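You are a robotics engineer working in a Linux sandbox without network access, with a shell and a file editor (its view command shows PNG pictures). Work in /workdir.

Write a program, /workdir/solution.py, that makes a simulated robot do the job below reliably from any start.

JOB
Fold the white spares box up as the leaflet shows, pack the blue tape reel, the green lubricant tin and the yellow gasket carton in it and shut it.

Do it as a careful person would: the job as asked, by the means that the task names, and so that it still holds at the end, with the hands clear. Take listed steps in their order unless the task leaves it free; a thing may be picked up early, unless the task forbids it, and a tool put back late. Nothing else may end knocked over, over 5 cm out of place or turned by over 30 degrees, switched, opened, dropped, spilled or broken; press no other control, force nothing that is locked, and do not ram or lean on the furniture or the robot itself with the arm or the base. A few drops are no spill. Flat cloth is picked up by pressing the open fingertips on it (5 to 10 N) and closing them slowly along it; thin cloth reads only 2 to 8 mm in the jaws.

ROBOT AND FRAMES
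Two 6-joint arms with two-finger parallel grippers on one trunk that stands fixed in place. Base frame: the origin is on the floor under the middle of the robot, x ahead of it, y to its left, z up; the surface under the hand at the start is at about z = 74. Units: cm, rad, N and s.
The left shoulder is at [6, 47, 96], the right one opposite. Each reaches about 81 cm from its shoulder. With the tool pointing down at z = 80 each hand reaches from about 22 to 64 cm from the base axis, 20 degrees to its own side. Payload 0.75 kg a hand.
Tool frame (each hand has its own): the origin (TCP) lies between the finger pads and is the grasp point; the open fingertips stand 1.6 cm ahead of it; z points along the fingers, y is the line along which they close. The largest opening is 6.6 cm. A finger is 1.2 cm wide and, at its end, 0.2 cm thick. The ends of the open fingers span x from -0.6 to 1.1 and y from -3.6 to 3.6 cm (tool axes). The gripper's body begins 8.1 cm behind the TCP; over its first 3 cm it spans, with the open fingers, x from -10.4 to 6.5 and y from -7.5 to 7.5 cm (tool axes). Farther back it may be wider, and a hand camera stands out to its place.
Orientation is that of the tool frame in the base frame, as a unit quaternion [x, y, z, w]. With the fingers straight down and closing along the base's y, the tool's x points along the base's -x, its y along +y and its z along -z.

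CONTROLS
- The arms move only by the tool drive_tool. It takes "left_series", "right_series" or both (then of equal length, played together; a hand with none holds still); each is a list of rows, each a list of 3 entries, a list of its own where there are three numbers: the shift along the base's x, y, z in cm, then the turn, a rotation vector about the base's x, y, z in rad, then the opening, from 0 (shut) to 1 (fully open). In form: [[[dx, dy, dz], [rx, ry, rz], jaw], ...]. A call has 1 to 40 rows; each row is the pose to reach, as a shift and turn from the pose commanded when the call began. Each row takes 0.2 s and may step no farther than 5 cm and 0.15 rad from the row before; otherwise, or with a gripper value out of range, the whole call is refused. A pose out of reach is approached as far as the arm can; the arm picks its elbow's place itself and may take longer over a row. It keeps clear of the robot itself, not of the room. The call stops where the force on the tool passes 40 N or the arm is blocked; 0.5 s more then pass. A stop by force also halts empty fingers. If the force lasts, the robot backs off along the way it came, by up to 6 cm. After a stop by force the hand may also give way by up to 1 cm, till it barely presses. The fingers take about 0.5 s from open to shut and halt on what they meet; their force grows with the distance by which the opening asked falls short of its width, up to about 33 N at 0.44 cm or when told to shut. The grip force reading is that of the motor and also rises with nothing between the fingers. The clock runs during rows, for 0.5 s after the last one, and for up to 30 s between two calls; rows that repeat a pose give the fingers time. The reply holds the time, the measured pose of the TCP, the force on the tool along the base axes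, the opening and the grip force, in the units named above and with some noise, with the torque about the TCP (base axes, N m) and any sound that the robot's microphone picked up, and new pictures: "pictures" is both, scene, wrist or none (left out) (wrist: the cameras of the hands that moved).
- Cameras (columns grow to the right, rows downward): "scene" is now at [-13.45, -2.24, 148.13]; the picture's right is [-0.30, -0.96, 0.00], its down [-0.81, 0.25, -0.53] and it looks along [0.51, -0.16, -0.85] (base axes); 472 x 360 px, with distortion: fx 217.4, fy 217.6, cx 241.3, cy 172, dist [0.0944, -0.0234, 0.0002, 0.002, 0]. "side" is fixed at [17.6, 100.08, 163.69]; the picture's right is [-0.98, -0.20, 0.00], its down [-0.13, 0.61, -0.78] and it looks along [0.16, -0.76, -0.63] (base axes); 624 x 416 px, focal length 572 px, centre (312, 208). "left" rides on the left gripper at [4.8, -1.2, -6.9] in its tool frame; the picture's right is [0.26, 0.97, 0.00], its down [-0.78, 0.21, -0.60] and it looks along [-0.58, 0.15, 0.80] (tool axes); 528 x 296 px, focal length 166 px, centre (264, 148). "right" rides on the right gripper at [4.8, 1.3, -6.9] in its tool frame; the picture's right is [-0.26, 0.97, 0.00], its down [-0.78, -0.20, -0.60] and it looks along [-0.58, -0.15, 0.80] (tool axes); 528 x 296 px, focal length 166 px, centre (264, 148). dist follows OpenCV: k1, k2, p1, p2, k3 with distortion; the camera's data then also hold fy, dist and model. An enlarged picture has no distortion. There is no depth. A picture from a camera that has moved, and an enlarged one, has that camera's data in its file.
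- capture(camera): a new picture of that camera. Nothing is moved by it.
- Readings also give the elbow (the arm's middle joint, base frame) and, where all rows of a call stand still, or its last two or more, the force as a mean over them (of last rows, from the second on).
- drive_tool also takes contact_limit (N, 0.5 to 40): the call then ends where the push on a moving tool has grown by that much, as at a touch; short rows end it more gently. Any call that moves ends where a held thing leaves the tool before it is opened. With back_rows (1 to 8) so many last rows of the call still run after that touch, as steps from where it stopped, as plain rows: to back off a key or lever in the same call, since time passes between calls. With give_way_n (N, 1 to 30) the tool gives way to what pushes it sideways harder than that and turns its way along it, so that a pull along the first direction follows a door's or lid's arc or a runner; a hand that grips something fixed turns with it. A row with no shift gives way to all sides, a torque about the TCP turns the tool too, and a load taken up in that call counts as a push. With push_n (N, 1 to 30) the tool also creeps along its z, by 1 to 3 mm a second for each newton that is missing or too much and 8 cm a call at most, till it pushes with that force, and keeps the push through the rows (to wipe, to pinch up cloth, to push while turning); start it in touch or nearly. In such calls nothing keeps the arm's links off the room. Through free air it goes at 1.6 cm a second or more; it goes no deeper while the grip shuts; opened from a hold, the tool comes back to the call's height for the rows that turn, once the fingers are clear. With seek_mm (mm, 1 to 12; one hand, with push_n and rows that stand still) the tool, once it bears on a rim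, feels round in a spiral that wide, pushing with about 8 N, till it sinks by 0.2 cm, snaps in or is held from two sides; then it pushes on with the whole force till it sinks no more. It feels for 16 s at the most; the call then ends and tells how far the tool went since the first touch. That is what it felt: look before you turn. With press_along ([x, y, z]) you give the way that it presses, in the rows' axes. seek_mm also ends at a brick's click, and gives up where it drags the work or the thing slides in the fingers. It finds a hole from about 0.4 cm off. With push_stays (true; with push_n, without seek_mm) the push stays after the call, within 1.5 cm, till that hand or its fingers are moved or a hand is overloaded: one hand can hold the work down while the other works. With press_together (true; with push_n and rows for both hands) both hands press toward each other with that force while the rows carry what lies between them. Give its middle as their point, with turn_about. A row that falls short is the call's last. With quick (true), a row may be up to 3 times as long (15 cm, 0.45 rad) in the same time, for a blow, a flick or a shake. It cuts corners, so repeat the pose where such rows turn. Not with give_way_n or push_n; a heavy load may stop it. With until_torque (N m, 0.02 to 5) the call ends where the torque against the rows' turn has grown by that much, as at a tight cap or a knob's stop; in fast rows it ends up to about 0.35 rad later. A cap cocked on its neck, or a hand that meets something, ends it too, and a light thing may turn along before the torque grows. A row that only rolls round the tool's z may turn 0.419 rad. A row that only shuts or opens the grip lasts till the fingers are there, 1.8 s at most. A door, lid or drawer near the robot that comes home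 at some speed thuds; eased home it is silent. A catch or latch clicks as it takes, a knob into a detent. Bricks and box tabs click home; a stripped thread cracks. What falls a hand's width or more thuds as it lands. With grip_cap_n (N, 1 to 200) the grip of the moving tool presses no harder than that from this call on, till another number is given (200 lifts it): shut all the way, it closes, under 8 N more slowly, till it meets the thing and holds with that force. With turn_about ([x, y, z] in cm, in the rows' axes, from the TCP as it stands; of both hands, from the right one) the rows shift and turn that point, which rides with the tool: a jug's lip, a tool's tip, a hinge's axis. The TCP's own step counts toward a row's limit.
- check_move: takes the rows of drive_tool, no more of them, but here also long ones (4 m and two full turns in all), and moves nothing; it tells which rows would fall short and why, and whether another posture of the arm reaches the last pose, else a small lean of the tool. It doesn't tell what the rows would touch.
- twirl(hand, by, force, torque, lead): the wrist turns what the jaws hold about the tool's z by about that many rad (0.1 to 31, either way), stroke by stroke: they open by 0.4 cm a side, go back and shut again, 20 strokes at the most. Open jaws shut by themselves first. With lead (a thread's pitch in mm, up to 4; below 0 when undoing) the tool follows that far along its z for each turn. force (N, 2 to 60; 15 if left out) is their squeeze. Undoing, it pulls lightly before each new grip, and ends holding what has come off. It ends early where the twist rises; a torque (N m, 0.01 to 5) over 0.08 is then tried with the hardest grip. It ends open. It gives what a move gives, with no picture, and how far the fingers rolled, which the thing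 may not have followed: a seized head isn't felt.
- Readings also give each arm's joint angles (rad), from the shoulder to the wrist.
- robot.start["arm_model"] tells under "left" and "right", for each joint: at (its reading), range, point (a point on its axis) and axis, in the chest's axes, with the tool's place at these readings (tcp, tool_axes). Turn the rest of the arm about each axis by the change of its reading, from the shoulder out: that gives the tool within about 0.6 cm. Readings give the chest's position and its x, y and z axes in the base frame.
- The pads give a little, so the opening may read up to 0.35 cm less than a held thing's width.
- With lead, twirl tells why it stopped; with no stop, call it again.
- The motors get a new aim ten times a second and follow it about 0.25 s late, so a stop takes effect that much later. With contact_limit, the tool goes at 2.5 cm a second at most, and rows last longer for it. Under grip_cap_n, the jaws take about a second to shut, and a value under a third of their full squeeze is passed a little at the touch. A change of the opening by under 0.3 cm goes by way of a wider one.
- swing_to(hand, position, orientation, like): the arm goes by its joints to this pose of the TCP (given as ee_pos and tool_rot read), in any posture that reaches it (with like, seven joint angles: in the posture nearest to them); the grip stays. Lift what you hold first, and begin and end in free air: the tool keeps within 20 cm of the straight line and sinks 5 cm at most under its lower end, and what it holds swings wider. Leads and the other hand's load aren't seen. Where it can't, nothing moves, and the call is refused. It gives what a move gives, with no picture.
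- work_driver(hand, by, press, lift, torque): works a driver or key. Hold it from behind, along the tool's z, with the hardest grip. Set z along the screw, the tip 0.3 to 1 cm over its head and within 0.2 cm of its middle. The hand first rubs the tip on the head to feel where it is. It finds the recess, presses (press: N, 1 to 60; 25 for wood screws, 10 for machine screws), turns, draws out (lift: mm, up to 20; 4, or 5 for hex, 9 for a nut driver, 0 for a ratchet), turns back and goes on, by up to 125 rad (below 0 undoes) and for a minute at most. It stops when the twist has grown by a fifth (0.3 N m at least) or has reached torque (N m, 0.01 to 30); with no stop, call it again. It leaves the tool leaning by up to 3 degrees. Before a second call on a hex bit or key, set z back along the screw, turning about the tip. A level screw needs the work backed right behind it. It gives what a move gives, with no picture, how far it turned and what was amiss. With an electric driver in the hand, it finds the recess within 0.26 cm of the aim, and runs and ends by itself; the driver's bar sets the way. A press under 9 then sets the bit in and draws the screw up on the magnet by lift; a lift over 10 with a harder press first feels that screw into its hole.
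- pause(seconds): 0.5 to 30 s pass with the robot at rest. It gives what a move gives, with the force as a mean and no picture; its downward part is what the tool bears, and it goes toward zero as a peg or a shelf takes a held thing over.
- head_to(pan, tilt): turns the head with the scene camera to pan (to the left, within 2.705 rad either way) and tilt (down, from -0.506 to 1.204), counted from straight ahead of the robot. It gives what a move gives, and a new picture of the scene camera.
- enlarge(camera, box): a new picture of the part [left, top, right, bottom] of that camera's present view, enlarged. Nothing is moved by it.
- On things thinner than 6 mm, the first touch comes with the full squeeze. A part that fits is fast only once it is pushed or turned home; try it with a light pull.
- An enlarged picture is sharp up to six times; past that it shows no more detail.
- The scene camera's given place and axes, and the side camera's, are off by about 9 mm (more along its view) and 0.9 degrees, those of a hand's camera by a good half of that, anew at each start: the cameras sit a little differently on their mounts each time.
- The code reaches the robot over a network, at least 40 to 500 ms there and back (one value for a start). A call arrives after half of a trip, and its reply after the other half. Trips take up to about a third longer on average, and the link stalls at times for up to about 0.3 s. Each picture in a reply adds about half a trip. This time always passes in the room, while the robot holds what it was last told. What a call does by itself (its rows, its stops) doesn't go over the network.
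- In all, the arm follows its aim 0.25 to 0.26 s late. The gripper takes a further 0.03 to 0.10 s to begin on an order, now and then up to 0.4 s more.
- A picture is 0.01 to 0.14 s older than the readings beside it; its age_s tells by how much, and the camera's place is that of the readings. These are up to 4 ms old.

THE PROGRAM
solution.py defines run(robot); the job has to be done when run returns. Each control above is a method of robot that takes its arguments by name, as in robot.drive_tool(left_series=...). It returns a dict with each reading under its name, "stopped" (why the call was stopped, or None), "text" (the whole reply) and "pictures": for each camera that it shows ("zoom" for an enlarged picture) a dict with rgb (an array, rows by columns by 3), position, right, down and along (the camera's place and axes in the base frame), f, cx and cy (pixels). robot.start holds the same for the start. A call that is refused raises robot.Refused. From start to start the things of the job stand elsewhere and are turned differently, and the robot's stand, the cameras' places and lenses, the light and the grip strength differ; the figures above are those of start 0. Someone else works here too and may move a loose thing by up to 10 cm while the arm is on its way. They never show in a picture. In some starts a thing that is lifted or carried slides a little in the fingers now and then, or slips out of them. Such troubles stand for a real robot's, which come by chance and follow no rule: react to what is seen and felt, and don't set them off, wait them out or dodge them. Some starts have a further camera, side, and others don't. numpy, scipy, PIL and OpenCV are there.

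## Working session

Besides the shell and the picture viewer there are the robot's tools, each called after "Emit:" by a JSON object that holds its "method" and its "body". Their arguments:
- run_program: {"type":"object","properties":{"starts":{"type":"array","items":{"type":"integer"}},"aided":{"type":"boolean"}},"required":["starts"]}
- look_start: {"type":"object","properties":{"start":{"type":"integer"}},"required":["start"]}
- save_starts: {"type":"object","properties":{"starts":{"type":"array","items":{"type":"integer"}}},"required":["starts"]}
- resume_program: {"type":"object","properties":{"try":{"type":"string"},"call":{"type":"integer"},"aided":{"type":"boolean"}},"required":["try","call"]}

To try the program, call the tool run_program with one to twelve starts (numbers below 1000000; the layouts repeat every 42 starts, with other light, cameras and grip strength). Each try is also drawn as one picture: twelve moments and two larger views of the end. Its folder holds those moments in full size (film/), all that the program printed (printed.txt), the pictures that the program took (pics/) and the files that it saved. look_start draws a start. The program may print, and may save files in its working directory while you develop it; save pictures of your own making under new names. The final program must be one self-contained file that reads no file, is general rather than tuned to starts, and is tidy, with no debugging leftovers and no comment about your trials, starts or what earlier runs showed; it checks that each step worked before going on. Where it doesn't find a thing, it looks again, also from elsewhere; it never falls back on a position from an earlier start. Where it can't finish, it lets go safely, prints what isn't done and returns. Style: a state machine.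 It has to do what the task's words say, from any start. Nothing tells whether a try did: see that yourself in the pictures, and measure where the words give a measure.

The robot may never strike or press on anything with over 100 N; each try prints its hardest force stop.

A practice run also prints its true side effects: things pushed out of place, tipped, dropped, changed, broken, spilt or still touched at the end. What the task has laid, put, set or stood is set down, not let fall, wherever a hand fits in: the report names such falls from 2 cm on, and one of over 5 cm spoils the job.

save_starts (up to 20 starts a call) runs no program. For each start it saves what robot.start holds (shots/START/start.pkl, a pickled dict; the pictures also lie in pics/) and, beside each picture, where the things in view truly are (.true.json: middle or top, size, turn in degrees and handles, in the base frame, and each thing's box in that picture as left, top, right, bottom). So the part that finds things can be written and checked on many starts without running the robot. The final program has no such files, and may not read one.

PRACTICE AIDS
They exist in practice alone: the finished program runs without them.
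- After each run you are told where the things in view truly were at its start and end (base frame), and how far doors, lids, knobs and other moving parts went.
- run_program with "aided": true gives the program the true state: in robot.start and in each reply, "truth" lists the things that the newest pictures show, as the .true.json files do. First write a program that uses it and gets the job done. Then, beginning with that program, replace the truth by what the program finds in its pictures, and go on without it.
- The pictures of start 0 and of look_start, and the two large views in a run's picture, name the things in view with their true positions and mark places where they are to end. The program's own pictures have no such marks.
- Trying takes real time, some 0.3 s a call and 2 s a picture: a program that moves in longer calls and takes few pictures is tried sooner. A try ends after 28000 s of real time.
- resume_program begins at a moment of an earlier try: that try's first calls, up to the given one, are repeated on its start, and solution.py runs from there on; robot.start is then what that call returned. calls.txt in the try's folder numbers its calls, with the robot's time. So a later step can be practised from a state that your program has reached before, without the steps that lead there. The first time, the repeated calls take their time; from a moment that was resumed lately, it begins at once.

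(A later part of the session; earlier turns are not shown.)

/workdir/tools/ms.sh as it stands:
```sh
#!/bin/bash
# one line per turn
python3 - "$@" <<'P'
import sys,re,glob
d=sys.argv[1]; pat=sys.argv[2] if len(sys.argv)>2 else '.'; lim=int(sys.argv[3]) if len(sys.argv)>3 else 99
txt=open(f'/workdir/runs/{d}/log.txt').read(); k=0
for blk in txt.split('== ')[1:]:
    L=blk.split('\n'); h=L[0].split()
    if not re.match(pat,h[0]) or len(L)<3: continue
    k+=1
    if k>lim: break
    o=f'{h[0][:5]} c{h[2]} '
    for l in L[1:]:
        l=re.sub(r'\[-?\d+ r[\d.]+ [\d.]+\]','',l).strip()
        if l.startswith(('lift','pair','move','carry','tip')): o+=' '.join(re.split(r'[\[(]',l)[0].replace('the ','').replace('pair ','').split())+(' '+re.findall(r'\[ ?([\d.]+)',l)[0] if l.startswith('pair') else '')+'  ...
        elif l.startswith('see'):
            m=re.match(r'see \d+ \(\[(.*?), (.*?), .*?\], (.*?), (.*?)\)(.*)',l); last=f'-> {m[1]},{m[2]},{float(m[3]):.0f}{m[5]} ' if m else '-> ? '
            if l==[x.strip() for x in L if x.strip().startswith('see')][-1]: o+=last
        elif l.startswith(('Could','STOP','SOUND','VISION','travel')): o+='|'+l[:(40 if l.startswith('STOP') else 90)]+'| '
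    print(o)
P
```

Emit:
{"method": "run_program", "body": {"starts": [6,13,14,17,25,26,28,29,30,32,33,35], "aided": true}}

```text
start 6: the program ran to its end; ended at 2356 s after 1169 calls; force stops 0; side effects: none; picture: runs/094_start6/film.png
truly, at the start (base frame, cm): white spares box middle [34.8, 11.9, 74.1], turned -88.0 degrees; blue tape reel middle [34.0, -9.1, 74.8], turned 68.0 degrees; white spares box inside top [35.0, 11.9, 74.3], turned -88.0 degrees; green lubricant tin middle [56.8, -10.0, 74.9], turned -111.0 degrees; yellow gasket carton middle [47.5, -4.2, 74.9], turned 52.0 degrees; white spares box left side middle [34.5, 23.2, 74.1], turned to 0.0 degrees (shut 90.0, open 0.0); white spares box left back ear middle [42.5, 23.5, 74.1], turned to 0.0 degrees (shut 90.0, open 0.0); white spares box back wall middle [42.9, 12.2, 74.1], turned to -0.0 degrees (shut 90.0, open 0.0); white spares box front wall middle [26.8, 11.6, 74.1], turned to -0.0 degrees (shut 90.0, open 0.0); white spares box left front ear middle [26.2, 22.9, 74.1], turned to -0.0 degrees (shut 90.0, open 0.0); white spares box left lid wing middle [50.4, 22.7, 74.1], turned to 0.0 degrees (shut 90.0, open 0.0); white spares box lid middle [50.5, 12.4, 74.1], turned to -0.0 degrees (shut 90.0, open 0.0); white spares box wall top middle [24.3, 11.6, 74.1], turned to -0.0 degrees (shut 90.0, open 0.0); white spares box inner wall middle [21.8, 11.5, 74.1], turned to -0.0 degrees (shut 90.0, open 0.0); white spares box right side middle [35.2, 0.6, 74.1], turned to 0.0 degrees (shut 90.0, open 0.0); white spares box right back ear middle [43.2, 0.9, 74.1], turned to 0.0 degrees (shut 90.0, open 0.0)
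truly, at the end (base frame, cm): white spares box middle [34.0, -3.2, 74.1], turned -9.0 degrees; blue tape reel middle [29.4, -2.5, 75.1], turned -33.0 degrees; white spares box inside top [34.1, -3.0, 74.3], turned -9.0 degrees; green lubricant tin middle [33.8, -0.3, 75.1], turned 139.0 degrees; yellow gasket carton middle [38.6, -4.7, 75.2], turned -9.0 degrees; cream impeller middle [32.3, -33.0, 75.0], turned -90.0 degrees; clamp bridge middle [30.3, 45.0, 74.7], turned 0.0 degrees; clamp bridge middle [35.8, 45.0, 74.7], turned 0.0 degrees; black diffuser middle [32.3, -24.2, 75.2], turned -90.0 degrees; cream impeller middle [41.1, -33.0, 75.0], turned -73.0 degrees; black thumb knob middle [42.8, 41.8, 74.9], turned -90.0 degrees; black diffuser middle [41.1, -24.2, 75.2], turned -90.0 degrees; black thumb knob middle [42.8, 48.2, 74.9], turned -90.0 degrees; blue valve cap middle [50.0, 41.8, 75.7], turned -90.0 degrees; white spares box lid flap middle [35.8, 7.5, 89.2], turned to 49.0 degrees (shut 90.0, open 0.0); blue valve cap middle [50.0, 48.2, 75.7], turned -90.0 degrees
truly, parts that move: white spares box left side turns from 90 (shut) to 0 (open) degrees: 0 at the start, 0 to 158.4 on the way, 90.8 at the end; white spares box left back ear turns from 90 (shut) to 0 (open) degrees: 0 at the start, -71.2 to 153.8 on the way, 89.9 at the end; white spares box back wall turns from 90 (shut) to 0 (open) degrees: -0 at the start, -0.4 to 90.9 on the way, 64.7 at the end; white spares box front wall turns from 90 (shut) to 0 (open) degrees: -0 at the start, -0.3 to 90.6 on the way, 89.4 at the end; white spares box left front ear turns from 90 (shut) to 0 (open) degrees: -0 at the start, -71.2 to 156.5 on the way, 89.6 at the end; white spares box left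 lid wing turns from 90 (shut) to 0 (open) degrees: 0 at the start, -0.2 to 160.6 on the way, 93.8 at the end; white spares box lid turns from 90 (shut) to 0 (open) degrees: -0 at the start, -0.4 to 51.2 on the way, 24.1 at the end; white spares box wall top turns from 90 (shut) to 0 (open) degrees: -0 at the start, -0.1 to 98.2 on the way, 81.7 at the end
close real 2088 survey1 clear5 sides9 ears7 crease5 front2 back3 wings9 tuck3 pack4 close12

start 13: the program ran to its end; ended at 1724 s after 846 calls; force stops 0; side effects: none; picture: runs/094_start13/film.png
truly, at the start (base frame, cm): white spares box middle [32.1, 16.6, 74.1], turned -111.0 degrees; blue tape reel middle [24.4, -3.4, 74.8], turned -88.0 degrees; white spares box inside top [32.3, 16.5, 74.3], turned -111.0 degrees; green lubricant tin middle [41.9, -6.0, 74.9], turned 123.0 degrees; yellow gasket carton middle [51.9, -3.2, 74.9], turned -156.0 degrees; white spares box right back ear middle [35.6, 3.2, 74.1], turned to 0.0 degrees (shut 90.0, open 0.0); white spares box right lid wing middle [43.4, 1.4, 74.1], turned to 0.0 degrees (shut 90.0, open 0.0); black diffuser middle [31.1, -24.2, 75.2], turned -90.0 degrees; white spares box right side middle [28.1, 6.0, 74.1], turned to 0.0 degrees (shut 90.0, open 0.0); black diffuser middle [39.9, -24.2, 75.2], turned -90.0 degrees; black diffuser middle [22.3, -24.2, 75.2], turned -90.0 degrees; black diffuser middle [48.7, -24.2, 75.2], turned -90.0 degrees; white spares box back wall middle [39.7, 13.7, 74.1], turned to -0.0 degrees (shut 90.0, open 0.0); white spares box right front ear middle [20.4, 9.0, 74.1], turned to -0.0 degrees (shut 90.0, open 0.0); white spares box lid middle [46.8, 11.0, 74.1], turned to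 -0.0 degrees (shut 90.0, open 0.0); white spares box front wall middle [24.6, 19.5, 74.1], turned to -0.0 degrees (shut 90.0, open 0.0)
truly, at the end (base frame, cm): white spares box middle [34.7, -0.9, 74.1], turned -8.0 degrees; blue tape reel middle [29.9, -0.7, 75.1], turned 172.0 degrees; white spares box inside top [34.7, -0.8, 74.3], turned -8.0 degrees; green lubricant tin middle [34.1, 2.3, 75.1], turned 62.0 degrees; yellow gasket carton middle [38.6, -2.0, 75.2], turned 173.0 degrees; black thumb knob middle [32.8, 41.8, 74.9], turned -90.0 degrees; blue valve cap middle [40.0, 41.8, 75.7], turned -90.0 degrees; cream impeller middle [31.1, -33.0, 75.0], turned -73.0 degrees; black diffuser middle [31.1, -24.2, 75.2], turned -90.0 degrees; clamp bridge middle [25.8, 45.0, 74.7], turned 0.0 degrees; cream impeller middle [39.9, -33.0, 75.0], turned -56.0 degrees; black thumb knob middle [32.8, 48.2, 74.9], turned -90.0 degrees; blue valve cap middle [40.0, 48.2, 75.7], turned -90.0 degrees; black diffuser middle [39.9, -24.2, 75.2], turned -90.0 degrees; cream impeller middle [22.3, -33.0, 75.0], turned -90.0 degrees; blue valve cap middle [46.8, 41.8, 75.7], turned -90.0 degrees
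truly, parts that move: white spares box right back ear turns from 90 (shut) to 0 (open) degrees: 0 at the start, -76.2 to 149.7 on the way, 89.4 at the end; white spares box right lid wing turns from 90 (shut) to 0 (open) degrees: 0 at the start, 0 to 168.6 on the way, 97.8 at the end; white spares box right side turns from 90 (shut) to 0 (open) degrees: 0 at the start, 0 to 160 on the way, 90.9 at the end; white spares box back wall turns from 90 (shut) to 0 (open) degrees: -0 at the start, -0.2 to 90.7 on the way, 87.2 at the end; white spares box right front ear turns from 90 (shut) to 0 (open) degrees: -0 at the start, -76.2 to 154.9 on the way, 89.6 at the end; white spares box lid turns from 90 (shut) to 0 (open) degrees: -0 at the start, -0.5 to 94.4 on the way, 94.4 at the end; white spares box front wall turns from 90 (shut) to 0 (open) degrees: -0 at the start, -0.2 to 90.6 on the way, 89.4 at the end; white spares box left front ear turns from 90 (shut) to 0 (open) degrees: -0 at the start, -67 to 158 on the way, 89.6 at the end
done real 1513 survey1 clear4 sides5 ears6 crease4 front2 back3 wings5 tuck3 pack4 close3

start 14: the program ran to its end; ended at 2655 s after 1111 calls; force stops 0; side effects: none; picture: runs/094_start14/film.png
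truly, at the start (base frame, cm): white spares box middle [37.3, 14.4, 74.1], turned -86.0 degrees; blue tape reel middle [27.9, -6.5, 74.8], turned -1.0 degrees; white spares box inside top [37.5, 14.4, 74.3], turned -86.0 degrees; green lubricant tin middle [47.1, -12.4, 74.9], turned 70.0 degrees; yellow gasket carton middle [35.9, -15.6, 74.9], turned -101.0 degrees; white spares box left side middle [36.6, 25.7, 74.1], turned to 0.0 degrees (shut 90.0, open 0.0); white spares box front wall middle [29.3, 13.9, 74.1], turned to -0.0 degrees (shut 90.0, open 0.0); white spares box back wall middle [45.4, 15.0, 74.1], turned to -0.0 degrees (shut 90.0, open 0.0); white spares box left front ear middle [28.3, 25.1, 74.1], turned to -0.0 degrees (shut 90.0, open 0.0); white spares box left back ear middle [44.6, 26.2, 74.1], turned to 0.0 degrees (shut 90.0, open 0.0); black diffuser middle [36.1, -29.2, 75.2], turned -90.0 degrees; white spares box wall top middle [26.8, 13.7, 74.1], turned to -0.0 degrees (shut 90.0, open 0.0); black diffuser middle [44.9, -29.2, 75.2], turned -90.0 degrees; white spares box inner wall middle [24.4, 13.5, 74.1], turned to 0.0 degrees (shut 90.0, open 0.0); black diffuser middle [27.3, -29.2, 75.2], turned -90.0 degrees; white spares box right side middle [38.1, 3.1, 74.1], turned to 0.0 degrees (shut 90.0, open 0.0)
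truly, at the end (base frame, cm): white spares box middle [33.4, -1.2, 74.1], turned -13.0 degrees; blue tape reel middle [28.9, -0.6, 75.1], turned -19.0 degrees; white spares box inside top [33.4, -1.0, 74.3], turned -13.0 degrees; green lubricant tin middle [33.3, 1.7, 75.1], turned 41.0 degrees; yellow gasket carton middle [37.4, -3.1, 75.2], turned 168.0 degrees; clamp bridge middle [30.8, 40.0, 74.7], turned 0.0 degrees; black diffuser middle [36.1, -29.2, 75.2], turned -90.0 degrees; black thumb knob middle [37.8, 36.8, 74.9], turned -90.0 degrees; black diffuser middle [27.3, -29.2, 75.2], turned -90.0 degrees; black thumb knob middle [37.8, 43.2, 74.9], turned -90.0 degrees; clamp bridge middle [25.3, 40.0, 74.7], turned 0.0 degrees; cream impeller middle [36.1, -38.0, 75.0], turned -73.0 degrees; cream impeller middle [27.3, -38.0, 75.0], turned -90.0 degrees; blue valve cap middle [45.0, 36.8, 75.7], turned -90.0 degrees; blue valve cap middle [45.0, 43.2, 75.7], turned -90.0 degrees; black diffuser middle [44.9, -29.2, 75.2], turned -90.0 degrees
truly, parts that move: white spares box left side turns from 90 (shut) to 0 (open) degrees: 0 at the start, -0.1 to 158.6 on the way, 91.2 at the end; white spares box front wall turns from 90 (shut) to 0 (open) degrees: -0 at the start, -0.2 to 90.6 on the way, 89.4 at the end; white spares box back wall turns from 90 (shut) to 0 (open) degrees: -0 at the start, -0.2 to 90.7 on the way, 72.7 at the end; white spares box left front ear turns from 90 (shut) to 0 (open) degrees: -0 at the start, -72 to 159.7 on the way, 89.6 at the end; white spares box left back ear turns from 90 (shut) to 0 (open) degrees: 0 at the start, -72 to 156 on the way, 90.6 at the end; white spares box wall top turns from 90 (shut) to 0 (open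) degrees: -0 at the start, -0.1 to 97.8 on the way, 82 at the end; white spares box inner wall turns from 90 (shut) to 0 (open) degrees: 0 at the start, 0 to 110.4 on the way, 96.9 at the end; white spares box right side turns from 90 (shut) to 0 (open) degrees: 0 at the start, 0 to 157.5 on the way, 90.5 at the end
close real 2399 survey1 clear3 sides10 ears6 crease4 front3 back3 wings6 tuck3 pack5 close12

start 17: the program ran to its end; ended at 2862 s after 1464 calls; force stops 0; side effects: none; picture: runs/094_start17/film.png
truly, at the start (base frame, cm): white spares box middle [34.8, 28.6, 74.1], turned -71.0 degrees; blue tape reel middle [37.3, 4.7, 74.8], turned -58.0 degrees; white spares box inside top [35.0, 28.6, 74.3], turned -71.0 degrees; green lubricant tin middle [47.2, 11.3, 74.9], turned -28.0 degrees; yellow gasket carton middle [57.6, 8.9, 74.9], turned -164.0 degrees; black thumb knob middle [37.8, 51.8, 74.9], turned -90.0 degrees; white spares box left back ear middle [38.7, 41.9, 74.1], turned to 0.0 degrees (shut 90.0, open 0.0); blue valve cap middle [45.0, 51.8, 75.7], turned -90.0 degrees; white spares box left side middle [31.2, 39.3, 74.1], turned to 0.0 degrees (shut 90.0, open 0.0); white spares box left lid wing middle [46.5, 43.4, 74.1], turned to 0.0 degrees (shut 90.0, open 0.0); black diffuser middle [36.1, -14.2, 75.2], turned -90.0 degrees; clamp bridge middle [30.8, 55.0, 74.7], turned 0.0 degrees; white spares box right front ear middle [30.6, 15.2, 74.1], turned to -0.0 degrees (shut 90.0, open 0.0); black thumb knob middle [37.8, 58.2, 74.9], turned -90.0 degrees; black diffuser middle [27.3, -14.2, 75.2], turned -90.0 degrees; blue valve cap middle [45.0, 58.2, 75.7], turned -90.0 degrees
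truly, at the end (base frame, cm): white spares box middle [33.6, 0.1, 74.1], turned -7.0 degrees; blue tape reel middle [28.2, -0.2, 75.1], turned 105.0 degrees; white spares box inside top [33.6, 0.3, 74.3], turned -7.0 degrees; green lubricant tin middle [32.7, 3.3, 75.1], turned -42.0 degrees; yellow gasket carton middle [37.7, -0.8, 75.2], turned 172.0 degrees; cream impeller middle [27.3, -23.0, 75.0], turned -90.0 degrees; cream impeller middle [36.1, -23.0, 75.0], turned -73.0 degrees; black thumb knob middle [37.8, 51.8, 74.9], turned -90.0 degrees; white spares box lid flap middle [34.6, 8.9, 89.5], turned to 48.2 degrees (shut 90.0, open 0.0); clamp bridge middle [30.8, 55.0, 74.7], turned 0.0 degrees; clamp bridge middle [25.3, 55.0, 74.7], turned 0.0 degrees; blue valve cap middle [45.0, 51.8, 75.7], turned -90.0 degrees; cream impeller middle [44.9, -23.0, 75.0], turned -56.0 degrees; black diffuser middle [27.3, -14.2, 75.2], turned -90.0 degrees; black diffuser middle [36.1, -14.2, 75.2], turned -90.0 degrees; black thumb knob middle [37.8, 58.2, 74.9], turned -90.0 degrees
truly, parts that move: white spares box left back ear turns from 90 (shut) to 0 (open) degrees: 0 at the start, -73 to 156.6 on the way, 90.2 at the end; white spares box left side turns from 90 (shut) to 0 (open) degrees: 0 at the start, 0 to 159 on the way, 90.9 at the end; white spares box left lid wing turns from 90 (shut) to 0 (open) degrees: 0 at the start, -0.1 to 164.7 on the way, 96.2 at the end; white spares box right front ear turns from 90 (shut) to 0 (open) degrees: -0 at the start, -71.5 to 161.3 on the way, 89.6 at the end; white spares box right side turns from 90 (shut) to 0 (open) degrees: 0 at the start, 0 to 158.5 on the way, 91.1 at the end; white spares box right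 back ear turns from 90 (shut) to 0 (open) degrees: 0 at the start, -71.5 to 154.1 on the way, 90 at the end; white spares box left front ear turns from 90 (shut) to 0 (open) degrees: -0 at the start, -73.1 to 156.2 on the way, 89.6 at the end; white spares box back wall turns from 90 (shut) to 0 (open) degrees: -0 at the start, -0.4 to 90.6 on the way, 69 at the end
close real 2769 survey1 clear5 sides8 ears6 crease13 front8 back3 wings5 tuck3 pack5 close12

start 25: the program ran to its end; ended at 2255 s after 1056 calls; force stops 0; side effects: none; picture: runs/094_start25/film.png
truly, at the start (base frame, cm): white spares box middle [36.2, 18.1, 74.1], turned -112.0 degrees; blue tape reel middle [44.2, -8.9, 74.8], turned -171.0 degrees; white spares box inside top [36.3, 18.1, 74.3], turned -112.0 degrees; green lubricant tin middle [33.4, -4.2, 74.9], turned -162.0 degrees; yellow gasket carton middle [55.0, -3.4, 74.9], turned 163.0 degrees; white spares box left side middle [40.3, 28.7, 74.1], turned to 0.0 degrees (shut 90.0, open 0.0); white spares box left back ear middle [47.8, 25.7, 74.1], turned to 0.0 degrees (shut 90.0, open 0.0); white spares box left front ear middle [32.6, 31.7, 74.1], turned to -0.0 degrees (shut 90.0, open 0.0); white spares box back wall middle [43.7, 15.2, 74.1], turned to -0.0 degrees (shut 90.0, open 0.0); black thumb knob middle [42.8, 41.8, 74.9], turned -90.0 degrees; white spares box left lid wing middle [54.7, 21.8, 74.1], turned to 0.0 degrees (shut 90.0, open 0.0); blue valve cap middle [50.0, 41.8, 75.7], turned -90.0 degrees; white spares box front wall middle [28.7, 21.1, 74.1], turned to -0.0 degrees (shut 90.0, open 0.0); white spares box wall top middle [26.3, 22.0, 74.1], turned to -0.0 degrees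 (shut 90.0, open 0.0); white spares box lid middle [50.7, 12.4, 74.1], turned to -0.0 degrees (shut 90.0, open 0.0); clamp bridge middle [35.8, 45.0, 74.7], turned 0.0 degrees
truly, at the end (base frame, cm): white spares box middle [33.8, 1.1, 74.1], turned -8.0 degrees; blue tape reel middle [29.3, 1.6, 75.1], turned -130.0 degrees; white spares box inside top [33.8, 1.3, 74.3], turned -8.0 degrees; green lubricant tin middle [33.7, 3.5, 75.1], turned 156.0 degrees; yellow gasket carton middle [38.5, 0.3, 75.2], turned 166.0 degrees; clamp bridge middle [30.3, 45.0, 74.7], turned 0.0 degrees; clamp bridge middle [35.8, 45.0, 74.7], turned 0.0 degrees; cream impeller middle [32.3, -33.0, 75.0], turned -90.0 degrees; black thumb knob middle [42.8, 41.8, 74.9], turned -90.0 degrees; black diffuser middle [32.3, -24.2, 75.2], turned -90.0 degrees; cream impeller middle [41.1, -33.0, 75.0], turned -73.0 degrees; black thumb knob middle [42.8, 48.2, 74.9], turned -90.0 degrees; black diffuser middle [41.1, -24.2, 75.2], turned -90.0 degrees; blue valve cap middle [50.0, 41.8, 75.7], turned -90.0 degrees; blue valve cap middle [50.0, 48.2, 75.7], turned -90.0 degrees; cream impeller middle [49.9, -33.0, 75.0], turned -56.0 degrees
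truly, parts that move: white spares box left side turns from 90 (shut) to 0 (open) degrees: 0 at the start, 0 to 159.1 on the way, 90.9 at the end; white spares box left back ear turns from 90 (shut) to 0 (open) degrees: 0 at the start, -73.5 to 154.2 on the way, 89.4 at the end; white spares box left front ear turns from 90 (shut) to 0 (open) degrees: -0 at the start, -73.5 to 158.5 on the way, 89.6 at the end; white spares box back wall turns from 90 (shut) to 0 (open) degrees: -0 at the start, -0.2 to 90.6 on the way, 87.3 at the end; white spares box left lid wing turns from 90 (shut) to 0 (open) degrees: 0 at the start, 0 to 159.7 on the way, 90 at the end; white spares box front wall turns from 90 (shut) to 0 (open) degrees: -0 at the start, -0.3 to 90.7 on the way, 89.4 at the end; white spares box wall top turns from 90 (shut) to 0 (open) degrees: -0 at the start, -0.1 to 97.8 on the way, 83 at the end; white spares box lid turns from 90 (shut) to 0 (open) degrees: -0 at the start, -1 to 96.2 on the way, 96 at the end
done real 1830 survey1 clear4 sides13 ears6 crease5 front3 back3 wings5 tuck3 pack5 close2

start 26: the program ran to its end; ended at 3753 s after 1718 calls; force stops 8, the hardest at 46 N; side effects: none; picture: runs/094_start26/film.png
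truly, at the start (base frame, cm): white spares box middle [35.5, 21.6, 74.1], turned -90.0 degrees; blue tape reel middle [28.4, 2.9, 74.8], turned -108.0 degrees; white spares box inside top [35.6, 21.6, 74.3], turned -90.0 degrees; green lubricant tin middle [54.8, 4.7, 74.9], turned -136.0 degrees; yellow gasket carton middle [40.5, 0.5, 74.9], turned -15.0 degrees; white spares box back wall middle [43.5, 21.6, 74.1], turned to -0.0 degrees (shut 90.0, open 0.0); white spares box left side middle [35.5, 32.9, 74.1], turned to 0.0 degrees (shut 90.0, open 0.0); white spares box left back ear middle [43.5, 32.9, 74.1], turned to 0.0 degrees (shut 90.0, open 0.0); white spares box front wall middle [27.4, 21.6, 74.1], turned to -0.0 degrees (shut 90.0, open 0.0); white spares box left front ear middle [27.2, 32.9, 74.1], turned to -0.0 degrees (shut 90.0, open 0.0); black diffuser middle [36.1, -14.2, 75.2], turned -90.0 degrees; white spares box wall top middle [24.9, 21.6, 74.1], turned to -0.0 degrees (shut 90.0, open 0.0); white spares box lid middle [51.1, 21.5, 74.1], turned to -0.0 degrees (shut 90.0, open 0.0); black diffuser middle [27.3, -14.2, 75.2], turned -90.0 degrees; white spares box right side middle [35.4, 10.3, 74.1], turned to 0.0 degrees (shut 90.0, open 0.0); white spares box inner wall middle [22.5, 21.6, 74.1], turned to 0.0 degrees (shut 90.0, open 0.0)
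truly, at the end (base frame, cm): white spares box middle [33.8, -2.3, 74.1], turned -5.0 degrees; blue tape reel middle [29.3, -1.3, 75.1], turned -177.0 degrees; white spares box inside top [33.8, -2.1, 74.3], turned -5.0 degrees; green lubricant tin middle [33.6, 1.3, 75.1], turned -86.0 degrees; yellow gasket carton middle [38.3, -2.8, 75.2], turned -9.0 degrees; cream impeller middle [36.1, -23.0, 75.0], turned -73.0 degrees; cream impeller middle [27.3, -23.0, 75.0], turned -90.0 degrees; black thumb knob middle [37.8, 51.8, 74.9], turned -90.0 degrees; clamp bridge middle [30.8, 55.0, 74.7], turned 0.0 degrees; clamp bridge middle [25.3, 55.0, 74.7], turned 0.0 degrees; white spares box lid flap middle [34.8, 8.8, 89.2], turned to 48.6 degrees (shut 90.0, open 0.0); blue valve cap middle [45.0, 51.8, 75.7], turned -90.0 degrees; cream impeller middle [44.9, -23.0, 75.0], turned -56.0 degrees; black thumb knob middle [37.8, 58.2, 74.9], turned -90.0 degrees; black diffuser middle [27.3, -14.2, 75.2], turned -90.0 degrees; black diffuser middle [36.1, -14.2, 75.2], turned -90.0 degrees
truly, parts that move: white spares box back wall turns from 90 (shut) to 0 (open) degrees: -0 at the start, -0.5 to 90.7 on the way, 58.9 at the end; white spares box left side turns from 90 (shut) to 0 (open) degrees: 0 at the start, -0.1 to 156.1 on the way, 89.8 at the end; white spares box left back ear turns from 90 (shut) to 0 (open) degrees: 0 at the start, -63.6 to 155.8 on the way, 91.3 at the end; white spares box front wall turns from 90 (shut) to 0 (open) degrees: -0 at the start, -0.2 to 91.5 on the way, 89.3 at the end; white spares box left front ear turns from 90 (shut) to 0 (open) degrees: -0 at the start, -63.7 to 158.9 on the way, 89.5 at the end; white spares box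 wall top turns from 90 (shut) to 0 (open) degrees: -0 at the start, -0.8 to 98.1 on the way, 83.5 at the end; white spares box lid turns from 90 (shut) to 0 (open) degrees: -0 at the start, -1.1 to 48.2 on the way, 22.4 at the end; white spares box right side turns from 90 (shut) to 0 (open) degrees: 0 at the start, 0 to 158.9 on the way, 90.2 at the end
close real 3264 survey1 clear5 sides8 ears8 crease14 front18 back3 wings5 tuck3 pack7 close12

start 28: the program ran to its end; ended at 1911 s after 1008 calls; force stops 1, the hardest at 40 N; side effects: none; picture: runs/094_start28/film.png
truly, at the start (base frame, cm): white spares box middle [37.4, 14.8, 74.1], turned -94.0 degrees; blue tape reel middle [30.2, -5.9, 74.8], turned 79.0 degrees; white spares box inside top [37.6, 14.8, 74.3], turned -94.0 degrees; green lubricant tin middle [54.3, -9.6, 74.9], turned 158.0 degrees; yellow gasket carton middle [38.9, -5.1, 74.9], turned 96.0 degrees; white spares box left side middle [38.3, 26.1, 74.1], turned to 0.0 degrees (shut 90.0, open 0.0); white spares box left back ear middle [46.3, 25.4, 74.1], turned to 0.0 degrees (shut 90.0, open 0.0); blue valve cap middle [45.0, 36.8, 75.7], turned -90.0 degrees; black thumb knob middle [37.8, 36.8, 74.9], turned -90.0 degrees; white spares box left front ear middle [30.0, 26.7, 74.1], turned to -0.0 degrees (shut 90.0, open 0.0); black diffuser middle [36.1, -29.2, 75.2], turned -90.0 degrees; black diffuser middle [44.9, -29.2, 75.2], turned -90.0 degrees; white spares box back wall middle [45.5, 14.2, 74.1], turned to -0.0 degrees (shut 90.0, open 0.0); white spares box front wall middle [29.4, 15.4, 74.1], turned to -0.0 degrees (shut 90.0, open 0.0); blue valve cap middle [51.8, 36.8, 75.7],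 turned -90.0 degrees; white spares box left lid wing middle [54.1, 23.8, 74.1], turned to 0.0 degrees (shut 90.0, open 0.0)
truly, at the end (base frame, cm): white spares box middle [33.2, -5.2, 74.1], turned -7.0 degrees; blue tape reel middle [28.6, -5.0, 75.1], turned 26.0 degrees; white spares box inside top [33.2, -5.0, 74.3], turned -7.0 degrees; green lubricant tin middle [32.9, -2.2, 75.1], turned 149.0 degrees; yellow gasket carton middle [37.6, -6.6, 75.2], turned -5.0 degrees; clamp bridge middle [30.8, 40.0, 74.7], turned 0.0 degrees; black thumb knob middle [37.8, 36.8, 74.9], turned -90.0 degrees; clamp bridge middle [25.3, 40.0, 74.7], turned 0.0 degrees; black diffuser middle [27.3, -29.2, 75.2], turned -90.0 degrees; black diffuser middle [36.1, -29.2, 75.2], turned -90.0 degrees; black thumb knob middle [37.8, 43.2, 74.9], turned -90.0 degrees; cream impeller middle [27.3, -38.0, 75.0], turned -90.0 degrees; cream impeller middle [36.1, -38.0, 75.0], turned -73.0 degrees; blue valve cap middle [45.0, 36.8, 75.7], turned -90.0 degrees; blue valve cap middle [45.0, 43.2, 75.7], turned -90.0 degrees; black diffuser middle [44.9, -29.2, 75.2], turned -90.0 degrees
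truly, parts that move: white spares box left side turns from 90 (shut) to 0 (open) degrees: 0 at the start, -0.1 to 159.4 on the way, 90.4 at the end; white spares box left back ear turns from 90 (shut) to 0 (open) degrees: 0 at the start, -74.5 to 156.1 on the way, 91.1 at the end; white spares box left front ear turns from 90 (shut) to 0 (open) degrees: -0 at the start, -74.5 to 158.7 on the way, 89.6 at the end; white spares box back wall turns from 90 (shut) to 0 (open) degrees: -0 at the start, -0.1 to 90.7 on the way, 59.1 at the end; white spares box front wall turns from 90 (shut) to 0 (open) degrees: -0 at the start, -0.2 to 90.7 on the way, 89.3 at the end; white spares box left lid wing turns from 90 (shut) to 0 (open) degrees: 0 at the start, 0 to 161.4 on the way, 94.8 at the end; white spares box right side turns from 90 (shut) to 0 (open) degrees: 0 at the start, 0 to 158.1 on the way, 91.5 at the end; white spares box right back ear turns from 90 (shut) to 0 (open) degrees: 0 at the start, -70.1 to 157 on the way, 91.7 at the end
close real 1751 survey1 clear4 sides8 ears6 crease4 front2 back3 wings5 tuck3 pack4 close12

start 29: the program ran to its end; ended at 2654 s after 1148 calls; force stops 0; side effects: none; picture: runs/094_start29/film.png
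truly, at the start (base frame, cm): white spares box middle [31.6, 19.6, 74.1], turned -87.0 degrees; blue tape reel middle [40.8, -0.9, 74.8], turned 171.0 degrees; white spares box inside top [31.7, 19.6, 74.3], turned -87.0 degrees; green lubricant tin middle [51.4, -4.4, 74.9], turned -152.0 degrees; yellow gasket carton middle [59.9, 5.0, 74.9], turned -22.0 degrees; white spares box right side middle [32.2, 8.3, 74.1], turned to 0.0 degrees (shut 90.0, open 0.0); white spares box right back ear middle [40.2, 8.8, 74.1], turned to 0.0 degrees (shut 90.0, open 0.0); white spares box right front ear middle [24.0, 7.8, 74.1], turned to -0.0 degrees (shut 90.0, open 0.0); black diffuser middle [36.1, -19.2, 75.2], turned -90.0 degrees; black diffuser middle [27.3, -19.2, 75.2], turned -90.0 degrees; black diffuser middle [44.9, -19.2, 75.2], turned -90.0 degrees; white spares box right lid wing middle [48.0, 10.3, 74.1], turned to 0.0 degrees (shut 90.0, open 0.0); white spares box left side middle [30.9, 30.9, 74.1], turned to 0.0 degrees (shut 90.0, open 0.0); white spares box back wall middle [39.6, 20.1, 74.1], turned to -0.0 degrees (shut 90.0, open 0.0); white spares box left back ear middle [38.9, 31.4, 74.1], turned to 0.0 degrees (shut 90.0, open 0.0); white spares box front wall middle [23.5, 19.1, 74.1], turned to -0.0 degrees (shut 90.0, open 0.0)
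truly, at the end (base frame, cm): white spares box middle [34.1, -1.2, 74.1], turned -7.0 degrees; blue tape reel middle [29.4, -0.4, 75.1], turned 9.0 degrees; white spares box inside top [34.1, -1.1, 74.3], turned -7.0 degrees; green lubricant tin middle [33.6, 2.2, 75.1], turned -180.0 degrees; yellow gasket carton middle [37.9, -2.0, 75.2], turned -8.0 degrees; black thumb knob middle [37.8, 46.8, 74.9], turned -90.0 degrees; clamp bridge middle [30.8, 50.0, 74.7], turned 0.0 degrees; clamp bridge middle [25.3, 50.0, 74.7], turned 0.0 degrees; cream impeller middle [27.3, -28.0, 75.0], turned -90.0 degrees; cream impeller middle [36.1, -28.0, 75.0], turned -73.0 degrees; blue valve cap middle [45.0, 46.8, 75.7], turned -90.0 degrees; black thumb knob middle [37.8, 53.2, 74.9], turned -90.0 degrees; black diffuser middle [27.3, -19.2, 75.2], turned -90.0 degrees; black diffuser middle [36.1, -19.2, 75.2], turned -90.0 degrees; blue valve cap middle [45.0, 53.2, 75.7], turned -90.0 degrees; cream impeller middle [44.9, -28.0, 75.0], turned -56.0 degrees
truly, parts that move: white spares box right side turns from 90 (shut) to 0 (open) degrees: 0 at the start, 0 to 159.5 on the way, 89.9 at the end; white spares box right back ear turns from 90 (shut) to 0 (open) degrees: 0 at the start, -74.6 to 153.9 on the way, 89.4 at the end; white spares box right front ear turns from 90 (shut) to 0 (open) degrees: -0 at the start, -74.7 to 159.2 on the way, 89.5 at the end; white spares box right lid wing turns from 90 (shut) to 0 (open) degrees: 0 at the start, 0 to 158.2 on the way, 89.1 at the end; white spares box left side turns from 90 (shut) to 0 (open) degrees: 0 at the start, -0.1 to 157.9 on the way, 90 at the end; white spares box back wall turns from 90 (shut) to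 0 (open) degrees: -0 at the start, -0.2 to 90.7 on the way, 87.3 at the end; white spares box left back ear turns from 90 (shut) to 0 (open) degrees: 0 at the start, -69.6 to 151.7 on the way, 89.4 at the end; white spares box front wall turns from 90 (shut) to 0 (open) degrees: -0 at the start, -0.3 to 90.7 on the way, 89.4 at the end
done real 2161 survey1 clear7 sides7 ears6 crease6 front3 back3 wings9 tuck3 pack6 close2

start 30: the program ran to its end; ended at 1975 s after 1013 calls; force stops 0; side effects: none; picture: runs/094_start30/film.png
truly, at the start (base frame, cm): white spares box middle [30.2, 22.5, 74.1], turned -96.0 degrees; blue tape reel middle [35.8, -3.4, 74.8], turned -123.0 degrees; white spares box inside top [30.4, 22.5, 74.3], turned -96.0 degrees; green lubricant tin middle [54.9, 6.7, 74.9], turned -146.0 degrees; yellow gasket carton middle [52.6, -3.1, 74.9], turned -22.0 degrees; black diffuser middle [36.1, -19.2, 75.2], turned -90.0 degrees; white spares box right back ear middle [37.1, 10.5, 74.1], turned to 0.0 degrees (shut 90.0, open 0.0); black diffuser middle [27.3, -19.2, 75.2], turned -90.0 degrees; white spares box right side middle [29.1, 11.2, 74.1], turned to 0.0 degrees (shut 90.0, open 0.0); black diffuser middle [44.9, -19.2, 75.2], turned -90.0 degrees; white spares box right lid wing middle [45.0, 10.7, 74.1], turned to 0.0 degrees (shut 90.0, open 0.0); white spares box back wall middle [38.2, 21.7, 74.1], turned to -0.0 degrees (shut 90.0, open 0.0); white spares box left back ear middle [39.3, 32.9, 74.1], turned to 0.0 degrees (shut 90.0, open 0.0); white spares box left lid wing middle [47.0, 31.1, 74.1], turned to 0.0 degrees (shut 90.0, open 0.0); white spares box lid middle [45.7, 21.0, 74.1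], turned to -0.0 degrees (shut 90.0, open 0.0); white spares box right front ear middle [20.8, 12.1, 74.1], turned to -0.0 degrees (shut 90.0, open 0.0)
truly, at the end (base frame, cm): white spares box middle [34.6, 2.1, 74.1], turned -5.0 degrees; blue tape reel middle [30.1, 2.6, 75.1], turned -158.0 degrees; white spares box inside top [34.6, 2.2, 74.3], turned -5.0 degrees; green lubricant tin middle [34.0, 5.5, 75.1], turned 162.0 degrees; yellow gasket carton middle [38.8, 1.8, 75.2], turned 0.0 degrees; black thumb knob middle [37.8, 46.8, 74.9], turned -90.0 degrees; clamp bridge middle [30.8, 50.0, 74.7], turned 0.0 degrees; clamp bridge middle [25.3, 50.0, 74.7], turned 0.0 degrees; blue valve cap middle [45.0, 46.8, 75.7], turned -90.0 degrees; black thumb knob middle [37.8, 53.2, 74.9], turned -90.0 degrees; cream impeller middle [36.1, -28.0, 75.0], turned -73.0 degrees; cream impeller middle [27.3, -28.0, 75.0], turned -90.0 degrees; blue valve cap middle [45.0, 53.2, 75.7], turned -90.0 degrees; black diffuser middle [36.1, -19.2, 75.2], turned -90.0 degrees; cream impeller middle [44.9, -28.0, 75.0], turned -56.0 degrees; black diffuser middle [27.3, -19.2, 75.2], turned -90.0 degrees
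truly, parts that move: white spares box right back ear turns from 90 (shut) to 0 (open) degrees: 0 at the start, -34.5 to 158 on the way, 89.3 at the end; white spares box right side turns from 90 (shut) to 0 (open) degrees: 0 at the start, 0 to 148.2 on the way, 89.7 at the end; white spares box right lid wing turns from 90 (shut) to 0 (open) degrees: 0 at the start, 0 to 162.1 on the way, 90.6 at the end; white spares box back wall turns from 90 (shut) to 0 (open) degrees: -0 at the start, -0.4 to 90.6 on the way, 87.2 at the end; white spares box left back ear turns from 90 (shut) to 0 (open) degrees: 0 at the start, -75.7 to 152.1 on the way, 89.4 at the end; white spares box left lid wing turns from 90 (shut) to 0 (open) degrees: 0 at the start, 0 to 162.2 on the way, 92.7 at the end; white spares box lid turns from 90 (shut) to 0 (open) degrees: -0 at the start, -0.5 to 95.4 on the way, 94.3 at the end; white spares box right front ear turns from 90 (shut) to 0 (open) degrees: -0 at the start, -34.5 to 158.6 on the way, 89.5 at the end
done real 1705 survey1 clear6 sides5 ears6 crease9 front4 back3 wings5 tuck3 pack6 close2

start 32: the program ran to its end; ended at 2230 s after 1016 calls; force stops 2, the hardest at 40 N; side effects: none; picture: runs/094_start32/film.png
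truly, at the start (base frame, cm): white spares box middle [43.1, 23.2, 74.1], turned -71.0 degrees; blue tape reel middle [49.9, 0.6, 74.8], turned 24.0 degrees; white spares box inside top [43.3, 23.2, 74.3], turned -71.0 degrees; green lubricant tin middle [37.6, -4.9, 74.9], turned 56.0 degrees; yellow gasket carton middle [38.3, 2.6, 74.9], turned 163.0 degrees; white spares box front wall middle [35.4, 20.6, 74.1], turned to -0.0 degrees (shut 90.0, open 0.0); white spares box wall top middle [33.1, 19.8, 74.1], turned to -0.0 degrees (shut 90.0, open 0.0); white spares box inner wall middle [30.8, 19.0, 74.1], turned to -0.0 degrees (shut 90.0, open 0.0); white spares box left front ear middle [31.6, 31.2, 74.1], turned to -0.0 degrees (shut 90.0, open 0.0); white spares box left side middle [39.5, 33.9, 74.1], turned to 0.0 degrees (shut 90.0, open 0.0); black diffuser middle [36.1, -19.2, 75.2], turned -90.0 degrees; white spares box right front ear middle [38.9, 9.8, 74.1], turned to -0.0 degrees (shut 90.0, open 0.0); black diffuser middle [27.3, -19.2, 75.2], turned -90.0 degrees; white spares box right side middle [46.7, 12.5, 74.1], turned to 0.0 degrees (shut 90.0, open 0.0); white spares box back wall middle [50.7, 25.8, 74.1], turned to -0.0 degrees (shut 90.0, open 0.0); black diffuser middle [44.9, -19.2, 75.2], turned -90.0 degrees
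truly, at the end (base frame, cm): white spares box middle [33.3, -0.1, 74.1], turned -8.0 degrees; blue tape reel middle [28.5, 0.9, 75.1], turned 128.0 degrees; white spares box inside top [33.4, 0.0, 74.3], turned -8.0 degrees; green lubricant tin middle [33.1, 3.0, 75.1], turned 124.0 degrees; yellow gasket carton middle [37.5, -1.5, 75.2], turned -8.0 degrees; black thumb knob middle [37.8, 46.8, 74.9], turned -90.0 degrees; clamp bridge middle [30.8, 50.0, 74.7], turned 0.0 degrees; clamp bridge middle [25.3, 50.0, 74.7], turned 0.0 degrees; blue valve cap middle [45.0, 46.8, 75.7], turned -90.0 degrees; black thumb knob middle [37.8, 53.2, 74.9], turned -90.0 degrees; cream impeller middle [36.1, -28.0, 75.0], turned -73.0 degrees; cream impeller middle [27.3, -28.0, 75.0], turned -90.0 degrees; blue valve cap middle [45.0, 53.2, 75.7], turned -90.0 degrees; black diffuser middle [36.1, -19.2, 75.2], turned -90.0 degrees; cream impeller middle [44.9, -28.0, 75.0], turned -56.0 degrees; black diffuser middle [27.3, -19.2, 75.2], turned -90.0 degrees
truly, parts that move: white spares box front wall turns from 90 (shut) to 0 (open) degrees: -0 at the start, -0.4 to 91.1 on the way, 89.4 at the end; white spares box wall top turns from 90 (shut) to 0 (open) degrees: -0 at the start, -0.1 to 88.9 on the way, 79.6 at the end; white spares box inner wall turns from 90 (shut) to 0 (open) degrees: -0 at the start, -0.1 to 113 on the way, 99.3 at the end; white spares box left front ear turns from 90 (shut) to 0 (open) degrees: -0 at the start, -75 to 157.5 on the way, 89.6 at the end; white spares box left side turns from 90 (shut) to 0 (open) degrees: 0 at the start, -0.1 to 159.6 on the way, 91.5 at the end; white spares box right front ear turns from 90 (shut) to 0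 (open) degrees: -0 at the start, -74.7 to 159.7 on the way, 89.6 at the end; white spares box right side turns from 90 (shut) to 0 (open) degrees: 0 at the start, 0 to 159.5 on the way, 91.4 at the end; white spares box back wall turns from 90 (shut) to 0 (open) degrees: -0 at the start, -0.2 to 90.7 on the way, 87.3 at the end
done real 1992 survey1 clear4 sides8 ears6 crease7 front5 back3 wings5 tuck3 pack4 close2

start 33: the program ran to its end; ended at 2414 s after 1151 calls; force stops 2, the hardest at 53 N; side effects: none; picture: runs/094_start33/film.png
truly, at the start (base frame, cm): white spares box middle [40.0, 14.2, 74.1], turned -61.0 degrees; blue tape reel middle [34.8, -14.5, 74.8], turned 7.0 degrees; white spares box inside top [40.1, 14.2, 74.3], turned -61.0 degrees; green lubricant tin middle [55.7, 0.9, 74.9], turned -40.0 degrees; yellow gasket carton middle [43.7, -8.1, 74.9], turned 113.0 degrees; white spares box left side middle [34.4, 24.0, 74.1], turned to 0.0 degrees (shut 90.0, open 0.0); black diffuser middle [36.1, -29.2, 75.2], turned -90.0 degrees; black diffuser middle [27.3, -29.2, 75.2], turned -90.0 degrees; white spares box left back ear middle [41.4, 27.9, 74.1], turned to 0.0 degrees (shut 90.0, open 0.0); white spares box left front ear middle [27.2, 19.9, 74.1], turned to -0.0 degrees (shut 90.0, open 0.0); white spares box back wall middle [47.0, 18.1, 74.1], turned to -0.0 degrees (shut 90.0, open 0.0); white spares box front wall middle [32.9, 10.2, 74.1], turned to -0.0 degrees (shut 90.0, open 0.0); white spares box right front ear middle [38.3, 0.2, 74.1], turned to -0.0 degrees (shut 90.0, open 0.0); white spares box wall top middle [30.8, 9.0, 74.1], turned to -0.0 degrees (shut 90.0, open 0.0);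 black diffuser middle [44.9, -29.2, 75.2], turned -90.0 degrees; white spares box inner wall middle [28.6, 7.7, 74.1], turned to 0.0 degrees (shut 90.0, open 0.0)
truly, at the end (base frame, cm): white spares box middle [34.0, -1.1, 74.1], turned -11.0 degrees; blue tape reel middle [29.0, -0.4, 75.1], turned -62.0 degrees; white spares box inside top [34.0, -0.9, 74.3], turned -11.0 degrees; green lubricant tin middle [33.4, 2.0, 75.1], turned -62.0 degrees; yellow gasket carton middle [37.8, -2.7, 75.2], turned 171.0 degrees; clamp bridge middle [30.8, 40.0, 74.7], turned 0.0 degrees; black diffuser middle [36.1, -29.2, 75.2], turned -90.0 degrees; black thumb knob middle [37.8, 36.8, 74.9], turned -90.0 degrees; black diffuser middle [27.3, -29.2, 75.2], turned -90.0 degrees; black thumb knob middle [37.8, 43.2, 74.9], turned -90.0 degrees; clamp bridge middle [25.3, 40.0, 74.7], turned 0.0 degrees; cream impeller middle [36.1, -38.0, 75.0], turned -73.0 degrees; cream impeller middle [27.3, -38.0, 75.0], turned -90.0 degrees; blue valve cap middle [45.0, 36.8, 75.7], turned -90.0 degrees; blue valve cap middle [45.0, 43.2, 75.7], turned -90.0 degrees; black diffuser middle [44.9, -29.2, 75.2], turned -90.0 degrees
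truly, parts that move: white spares box left side turns from 90 (shut) to 0 (open) degrees: 0 at the start, -0.1 to 158.6 on the way, 91.2 at the end; white spares box left back ear turns from 90 (shut) to 0 (open) degrees: 0 at the start, -71.9 to 152.1 on the way, 89.2 at the end; white spares box left front ear turns from 90 (shut) to 0 (open) degrees: -0 at the start, -72 to 157.6 on the way, 89.6 at the end; white spares box back wall turns from 90 (shut) to 0 (open) degrees: -0 at the start, -0.3 to 90.7 on the way, 73 at the end; white spares box front wall turns from 90 (shut) to 0 (open) degrees: -0 at the start, -0.2 to 90.6 on the way, 89.4 at the end; white spares box right front ear turns from 90 (shut) to 0 (open) degrees: -0 at the start, -76 to 157.7 on the way, 89.6 at the end; white spares box wall top turns from 90 (shut) to 0 (open) degrees: -0 at the start, -0.1 to 97.8 on the way, 81.4 at the end; white spares box inner wall turns from 90 (shut) to 0 (open) degrees: 0 at the start, -0.1 to 110.9 on the way, 97.6 at the end
close real 2128 survey1 clear4 sides9 ears7 crease4 front2 back3 wings9 tuck3 pack4 close12

start 35: the program ran to its end; ended at 3611 s after 1790 calls; force stops 9, the hardest at 43 N; side effects: none; picture: runs/094_start35/film.png
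truly, at the start (base frame, cm): white spares box middle [31.7, 11.1, 74.1], turned -97.0 degrees; blue tape reel middle [47.5, -8.9, 74.8], turned -48.0 degrees; white spares box inside top [31.9, 11.0, 74.3], turned -97.0 degrees; green lubricant tin middle [57.5, -5.1, 74.9], turned 80.0 degrees; yellow gasket carton middle [36.4, -12.2, 74.9], turned 128.0 degrees; black diffuser middle [36.1, -29.2, 75.2], turned -90.0 degrees; black diffuser middle [44.9, -29.2, 75.2], turned -90.0 degrees; black diffuser middle [27.3, -29.2, 75.2], turned -90.0 degrees; white spares box right back ear middle [38.3, -1.1, 74.1], turned to 0.0 degrees (shut 90.0, open 0.0); black diffuser middle [53.7, -29.2, 75.2], turned -90.0 degrees; white spares box left side middle [33.0, 22.3, 74.1], turned to 0.0 degrees (shut 90.0, open 0.0); white spares box left back ear middle [41.0, 21.3, 74.1], turned to 0.0 degrees (shut 90.0, open 0.0); white spares box right lid wing middle [46.3, -1.0, 74.1], turned to 0.0 degrees (shut 90.0, open 0.0); white spares box right side middle [30.4, -0.2, 74.1], turned to 0.0 degrees (shut 90.0, open 0.0); cream impeller middle [36.1, -38.0, 75.0], turned -73.0 degrees; cream impeller middle [44.9, -38.0, 75.0], turned -56.0 degrees
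truly, at the end (base frame, cm): white spares box middle [34.5, -0.4, 74.1], turned -27.0 degrees; blue tape reel middle [30.9, 1.4, 75.1], turned -80.0 degrees; white spares box inside top [34.6, -0.3, 74.3], turned -27.0 degrees; green lubricant tin middle [35.9, 1.6, 75.1], turned 139.0 degrees; yellow gasket carton middle [38.5, -3.8, 75.2], turned 153.0 degrees; clamp bridge middle [30.8, 40.0, 74.7], turned 0.0 degrees; black diffuser middle [36.1, -29.2, 75.2], turned -90.0 degrees; black thumb knob middle [37.8, 36.8, 74.9], turned -90.0 degrees; black diffuser middle [27.3, -29.2, 75.2], turned -90.0 degrees; clamp bridge middle [25.3, 40.0, 74.7], turned 0.0 degrees; black thumb knob middle [37.8, 43.2, 74.9], turned -90.0 degrees; cream impeller middle [36.1, -38.0, 75.0], turned -73.0 degrees; cream impeller middle [27.3, -38.0, 75.0], turned -90.0 degrees; blue valve cap middle [45.0, 36.8, 75.7], turned -90.0 degrees; blue valve cap middle [45.0, 43.2, 75.7], turned -90.0 degrees; black diffuser middle [44.9, -29.2, 75.2], turned -90.0 degrees
truly, parts that move: white spares box right back ear turns from 90 (shut) to 0 (open) degrees: 0 at the start, -75.5 to 153.4 on the way, 101.5 at the end; white spares box left side turns from 90 (shut) to 0 (open) degrees: 0 at the start, 0 to 153.8 on the way, 90.4 at the end; white spares box left back ear turns from 90 (shut) to 0 (open) degrees: 0 at the start, -56.1 to 152 on the way, 89 at the end; white spares box right lid wing turns from 90 (shut) to 0 (open) degrees: 0 at the start, 0 to 161.7 on the way, 94.2 at the end; white spares box right side turns from 90 (shut) to 0 (open) degrees: 0 at the start, -0.1 to 159.7 on the way, 91.8 at the end; white spares box left front ear turns from 90 (shut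) to 0 (open) degrees: -0 at the start, -56.2 to 158.5 on the way, 89.6 at the end; white spares box left lid wing turns from 90 (shut) to 0 (open) degrees: 0 at the start, -0.2 to 161 on the way, 90.5 at the end; white spares box back wall turns from 90 (shut) to 0 (open) degrees: -0 at the start, -0.3 to 90.8 on the way, 52.1 at the end
close real 2995 survey1 clear4 sides16 ears8 crease9 front3 back3 wings4 tuck3 pack6 close12
```

```bash
cd /workdir; for r in 6 13 14 17 25 26 28 29 30 32 33 35; do echo "=== $r"; tools/ms.sh 094_start$r close 3 | sed -E 's/\|travel[^|]*\|//g; s/\|VISION.*//; s/Could not shut the lid: //' | cut -c1-200; done
```

```text
=== 6
close c1006 shut lid left 1.5  -> 34.7,-2.1,-7 back 91 lid 45 flap 48 |FORCED retry|  |Could not shut the lid: the box is not to be made out| |Could not shut the lid: the box is not to be made out| |C
=== 13
close c734 shut lid left 1.5  |FORCED retry|  -> 34.7,-1.3,-7 earBR 89 back 72 lid 25 flap 49 
close c782 shut lid left 1.5  -> 34.7,-0.9,-8 back 87 lid 94 flap 85 
close c846 
=== 14
close c936 shut lid left 1.7  -> 33.9,-1.9,-10 back 91 lid 48 flap 48 |FORCED retry|  |Could not shut the lid: the box is not to be made out| |Could not shut the lid: the box is not to be made out| |C
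=== 17
close c1301 shut lid left 1.6  -> 33.6,-0.2,-7 back 91 lid 57 flap 47 |FORCED retry| |Could not shut the lid: the box is not to be made out| |Could not shut the lid: the box is not to be made out| |Co
=== 25
close c982 shut lid left 1.4   -> 33.8,1.1,-8 back 87 lid 96 wingL 90 flap 84 
close c1056 
=== 26
close c1556 shut lid left 1.4  -> 33.7,0.8,-5 back 91 lid 44 flap 48 |FORCED retry| |Could not shut the lid: the box is not to be made out| |Could not shut the lid: the box is not to be made out| |Cou
=== 28
close c837 shut lid left 1.6  -> 33.2,-2.4,-8 back 91 lid 46 flap 48 |FORCED retry|  |Could not shut the lid: the box is not to be made out| |Could not shut the lid: the box is not to be made out| |Co
=== 29
close c1067 shut lid left 1.5   -> 34.1,-1.2,-7 back 87 lid 96 flap 83 
close c1148 
=== 30
close c940 shut lid left 1.4   -> 34.6,2.1,-5 back 87 lid 94 wingL 93 flap 85 
close c1013 
=== 32
close c939 shut lid left 1.7   -> 33.3,-0.1,-8 back 87 lid 95 wingL 92 flap 84 
close c1016 
=== 33
close c980 shut lid left 1.6  -> 34.5,-1.7,-8 back 91 lid 50 flap 49 |FORCED retry|  |Could not shut the lid: the box is not to be made out| |Could not shut the lid: the box is not to be made out| |Co
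=== 35
close c1297 shut lid left 1.4   -> 35.1,0.0,-4 back 52 lid 53 flap 80 
close c1370 shut lid left 1.2 |STOP 1394 stopped in row 3 (left hand): | |it took too much force to shut the lid| -> 35.7,-0.3,-6 back 52 lid 52 wingR 88 flap 80 
close c1404 shut lid left 1.2 |STOP 1432 stopped in row 3 (left hand): | |it took too much force to shut the lid| -> 35.9,-0.7,-9 back 52 lid 52 flap 80 
```

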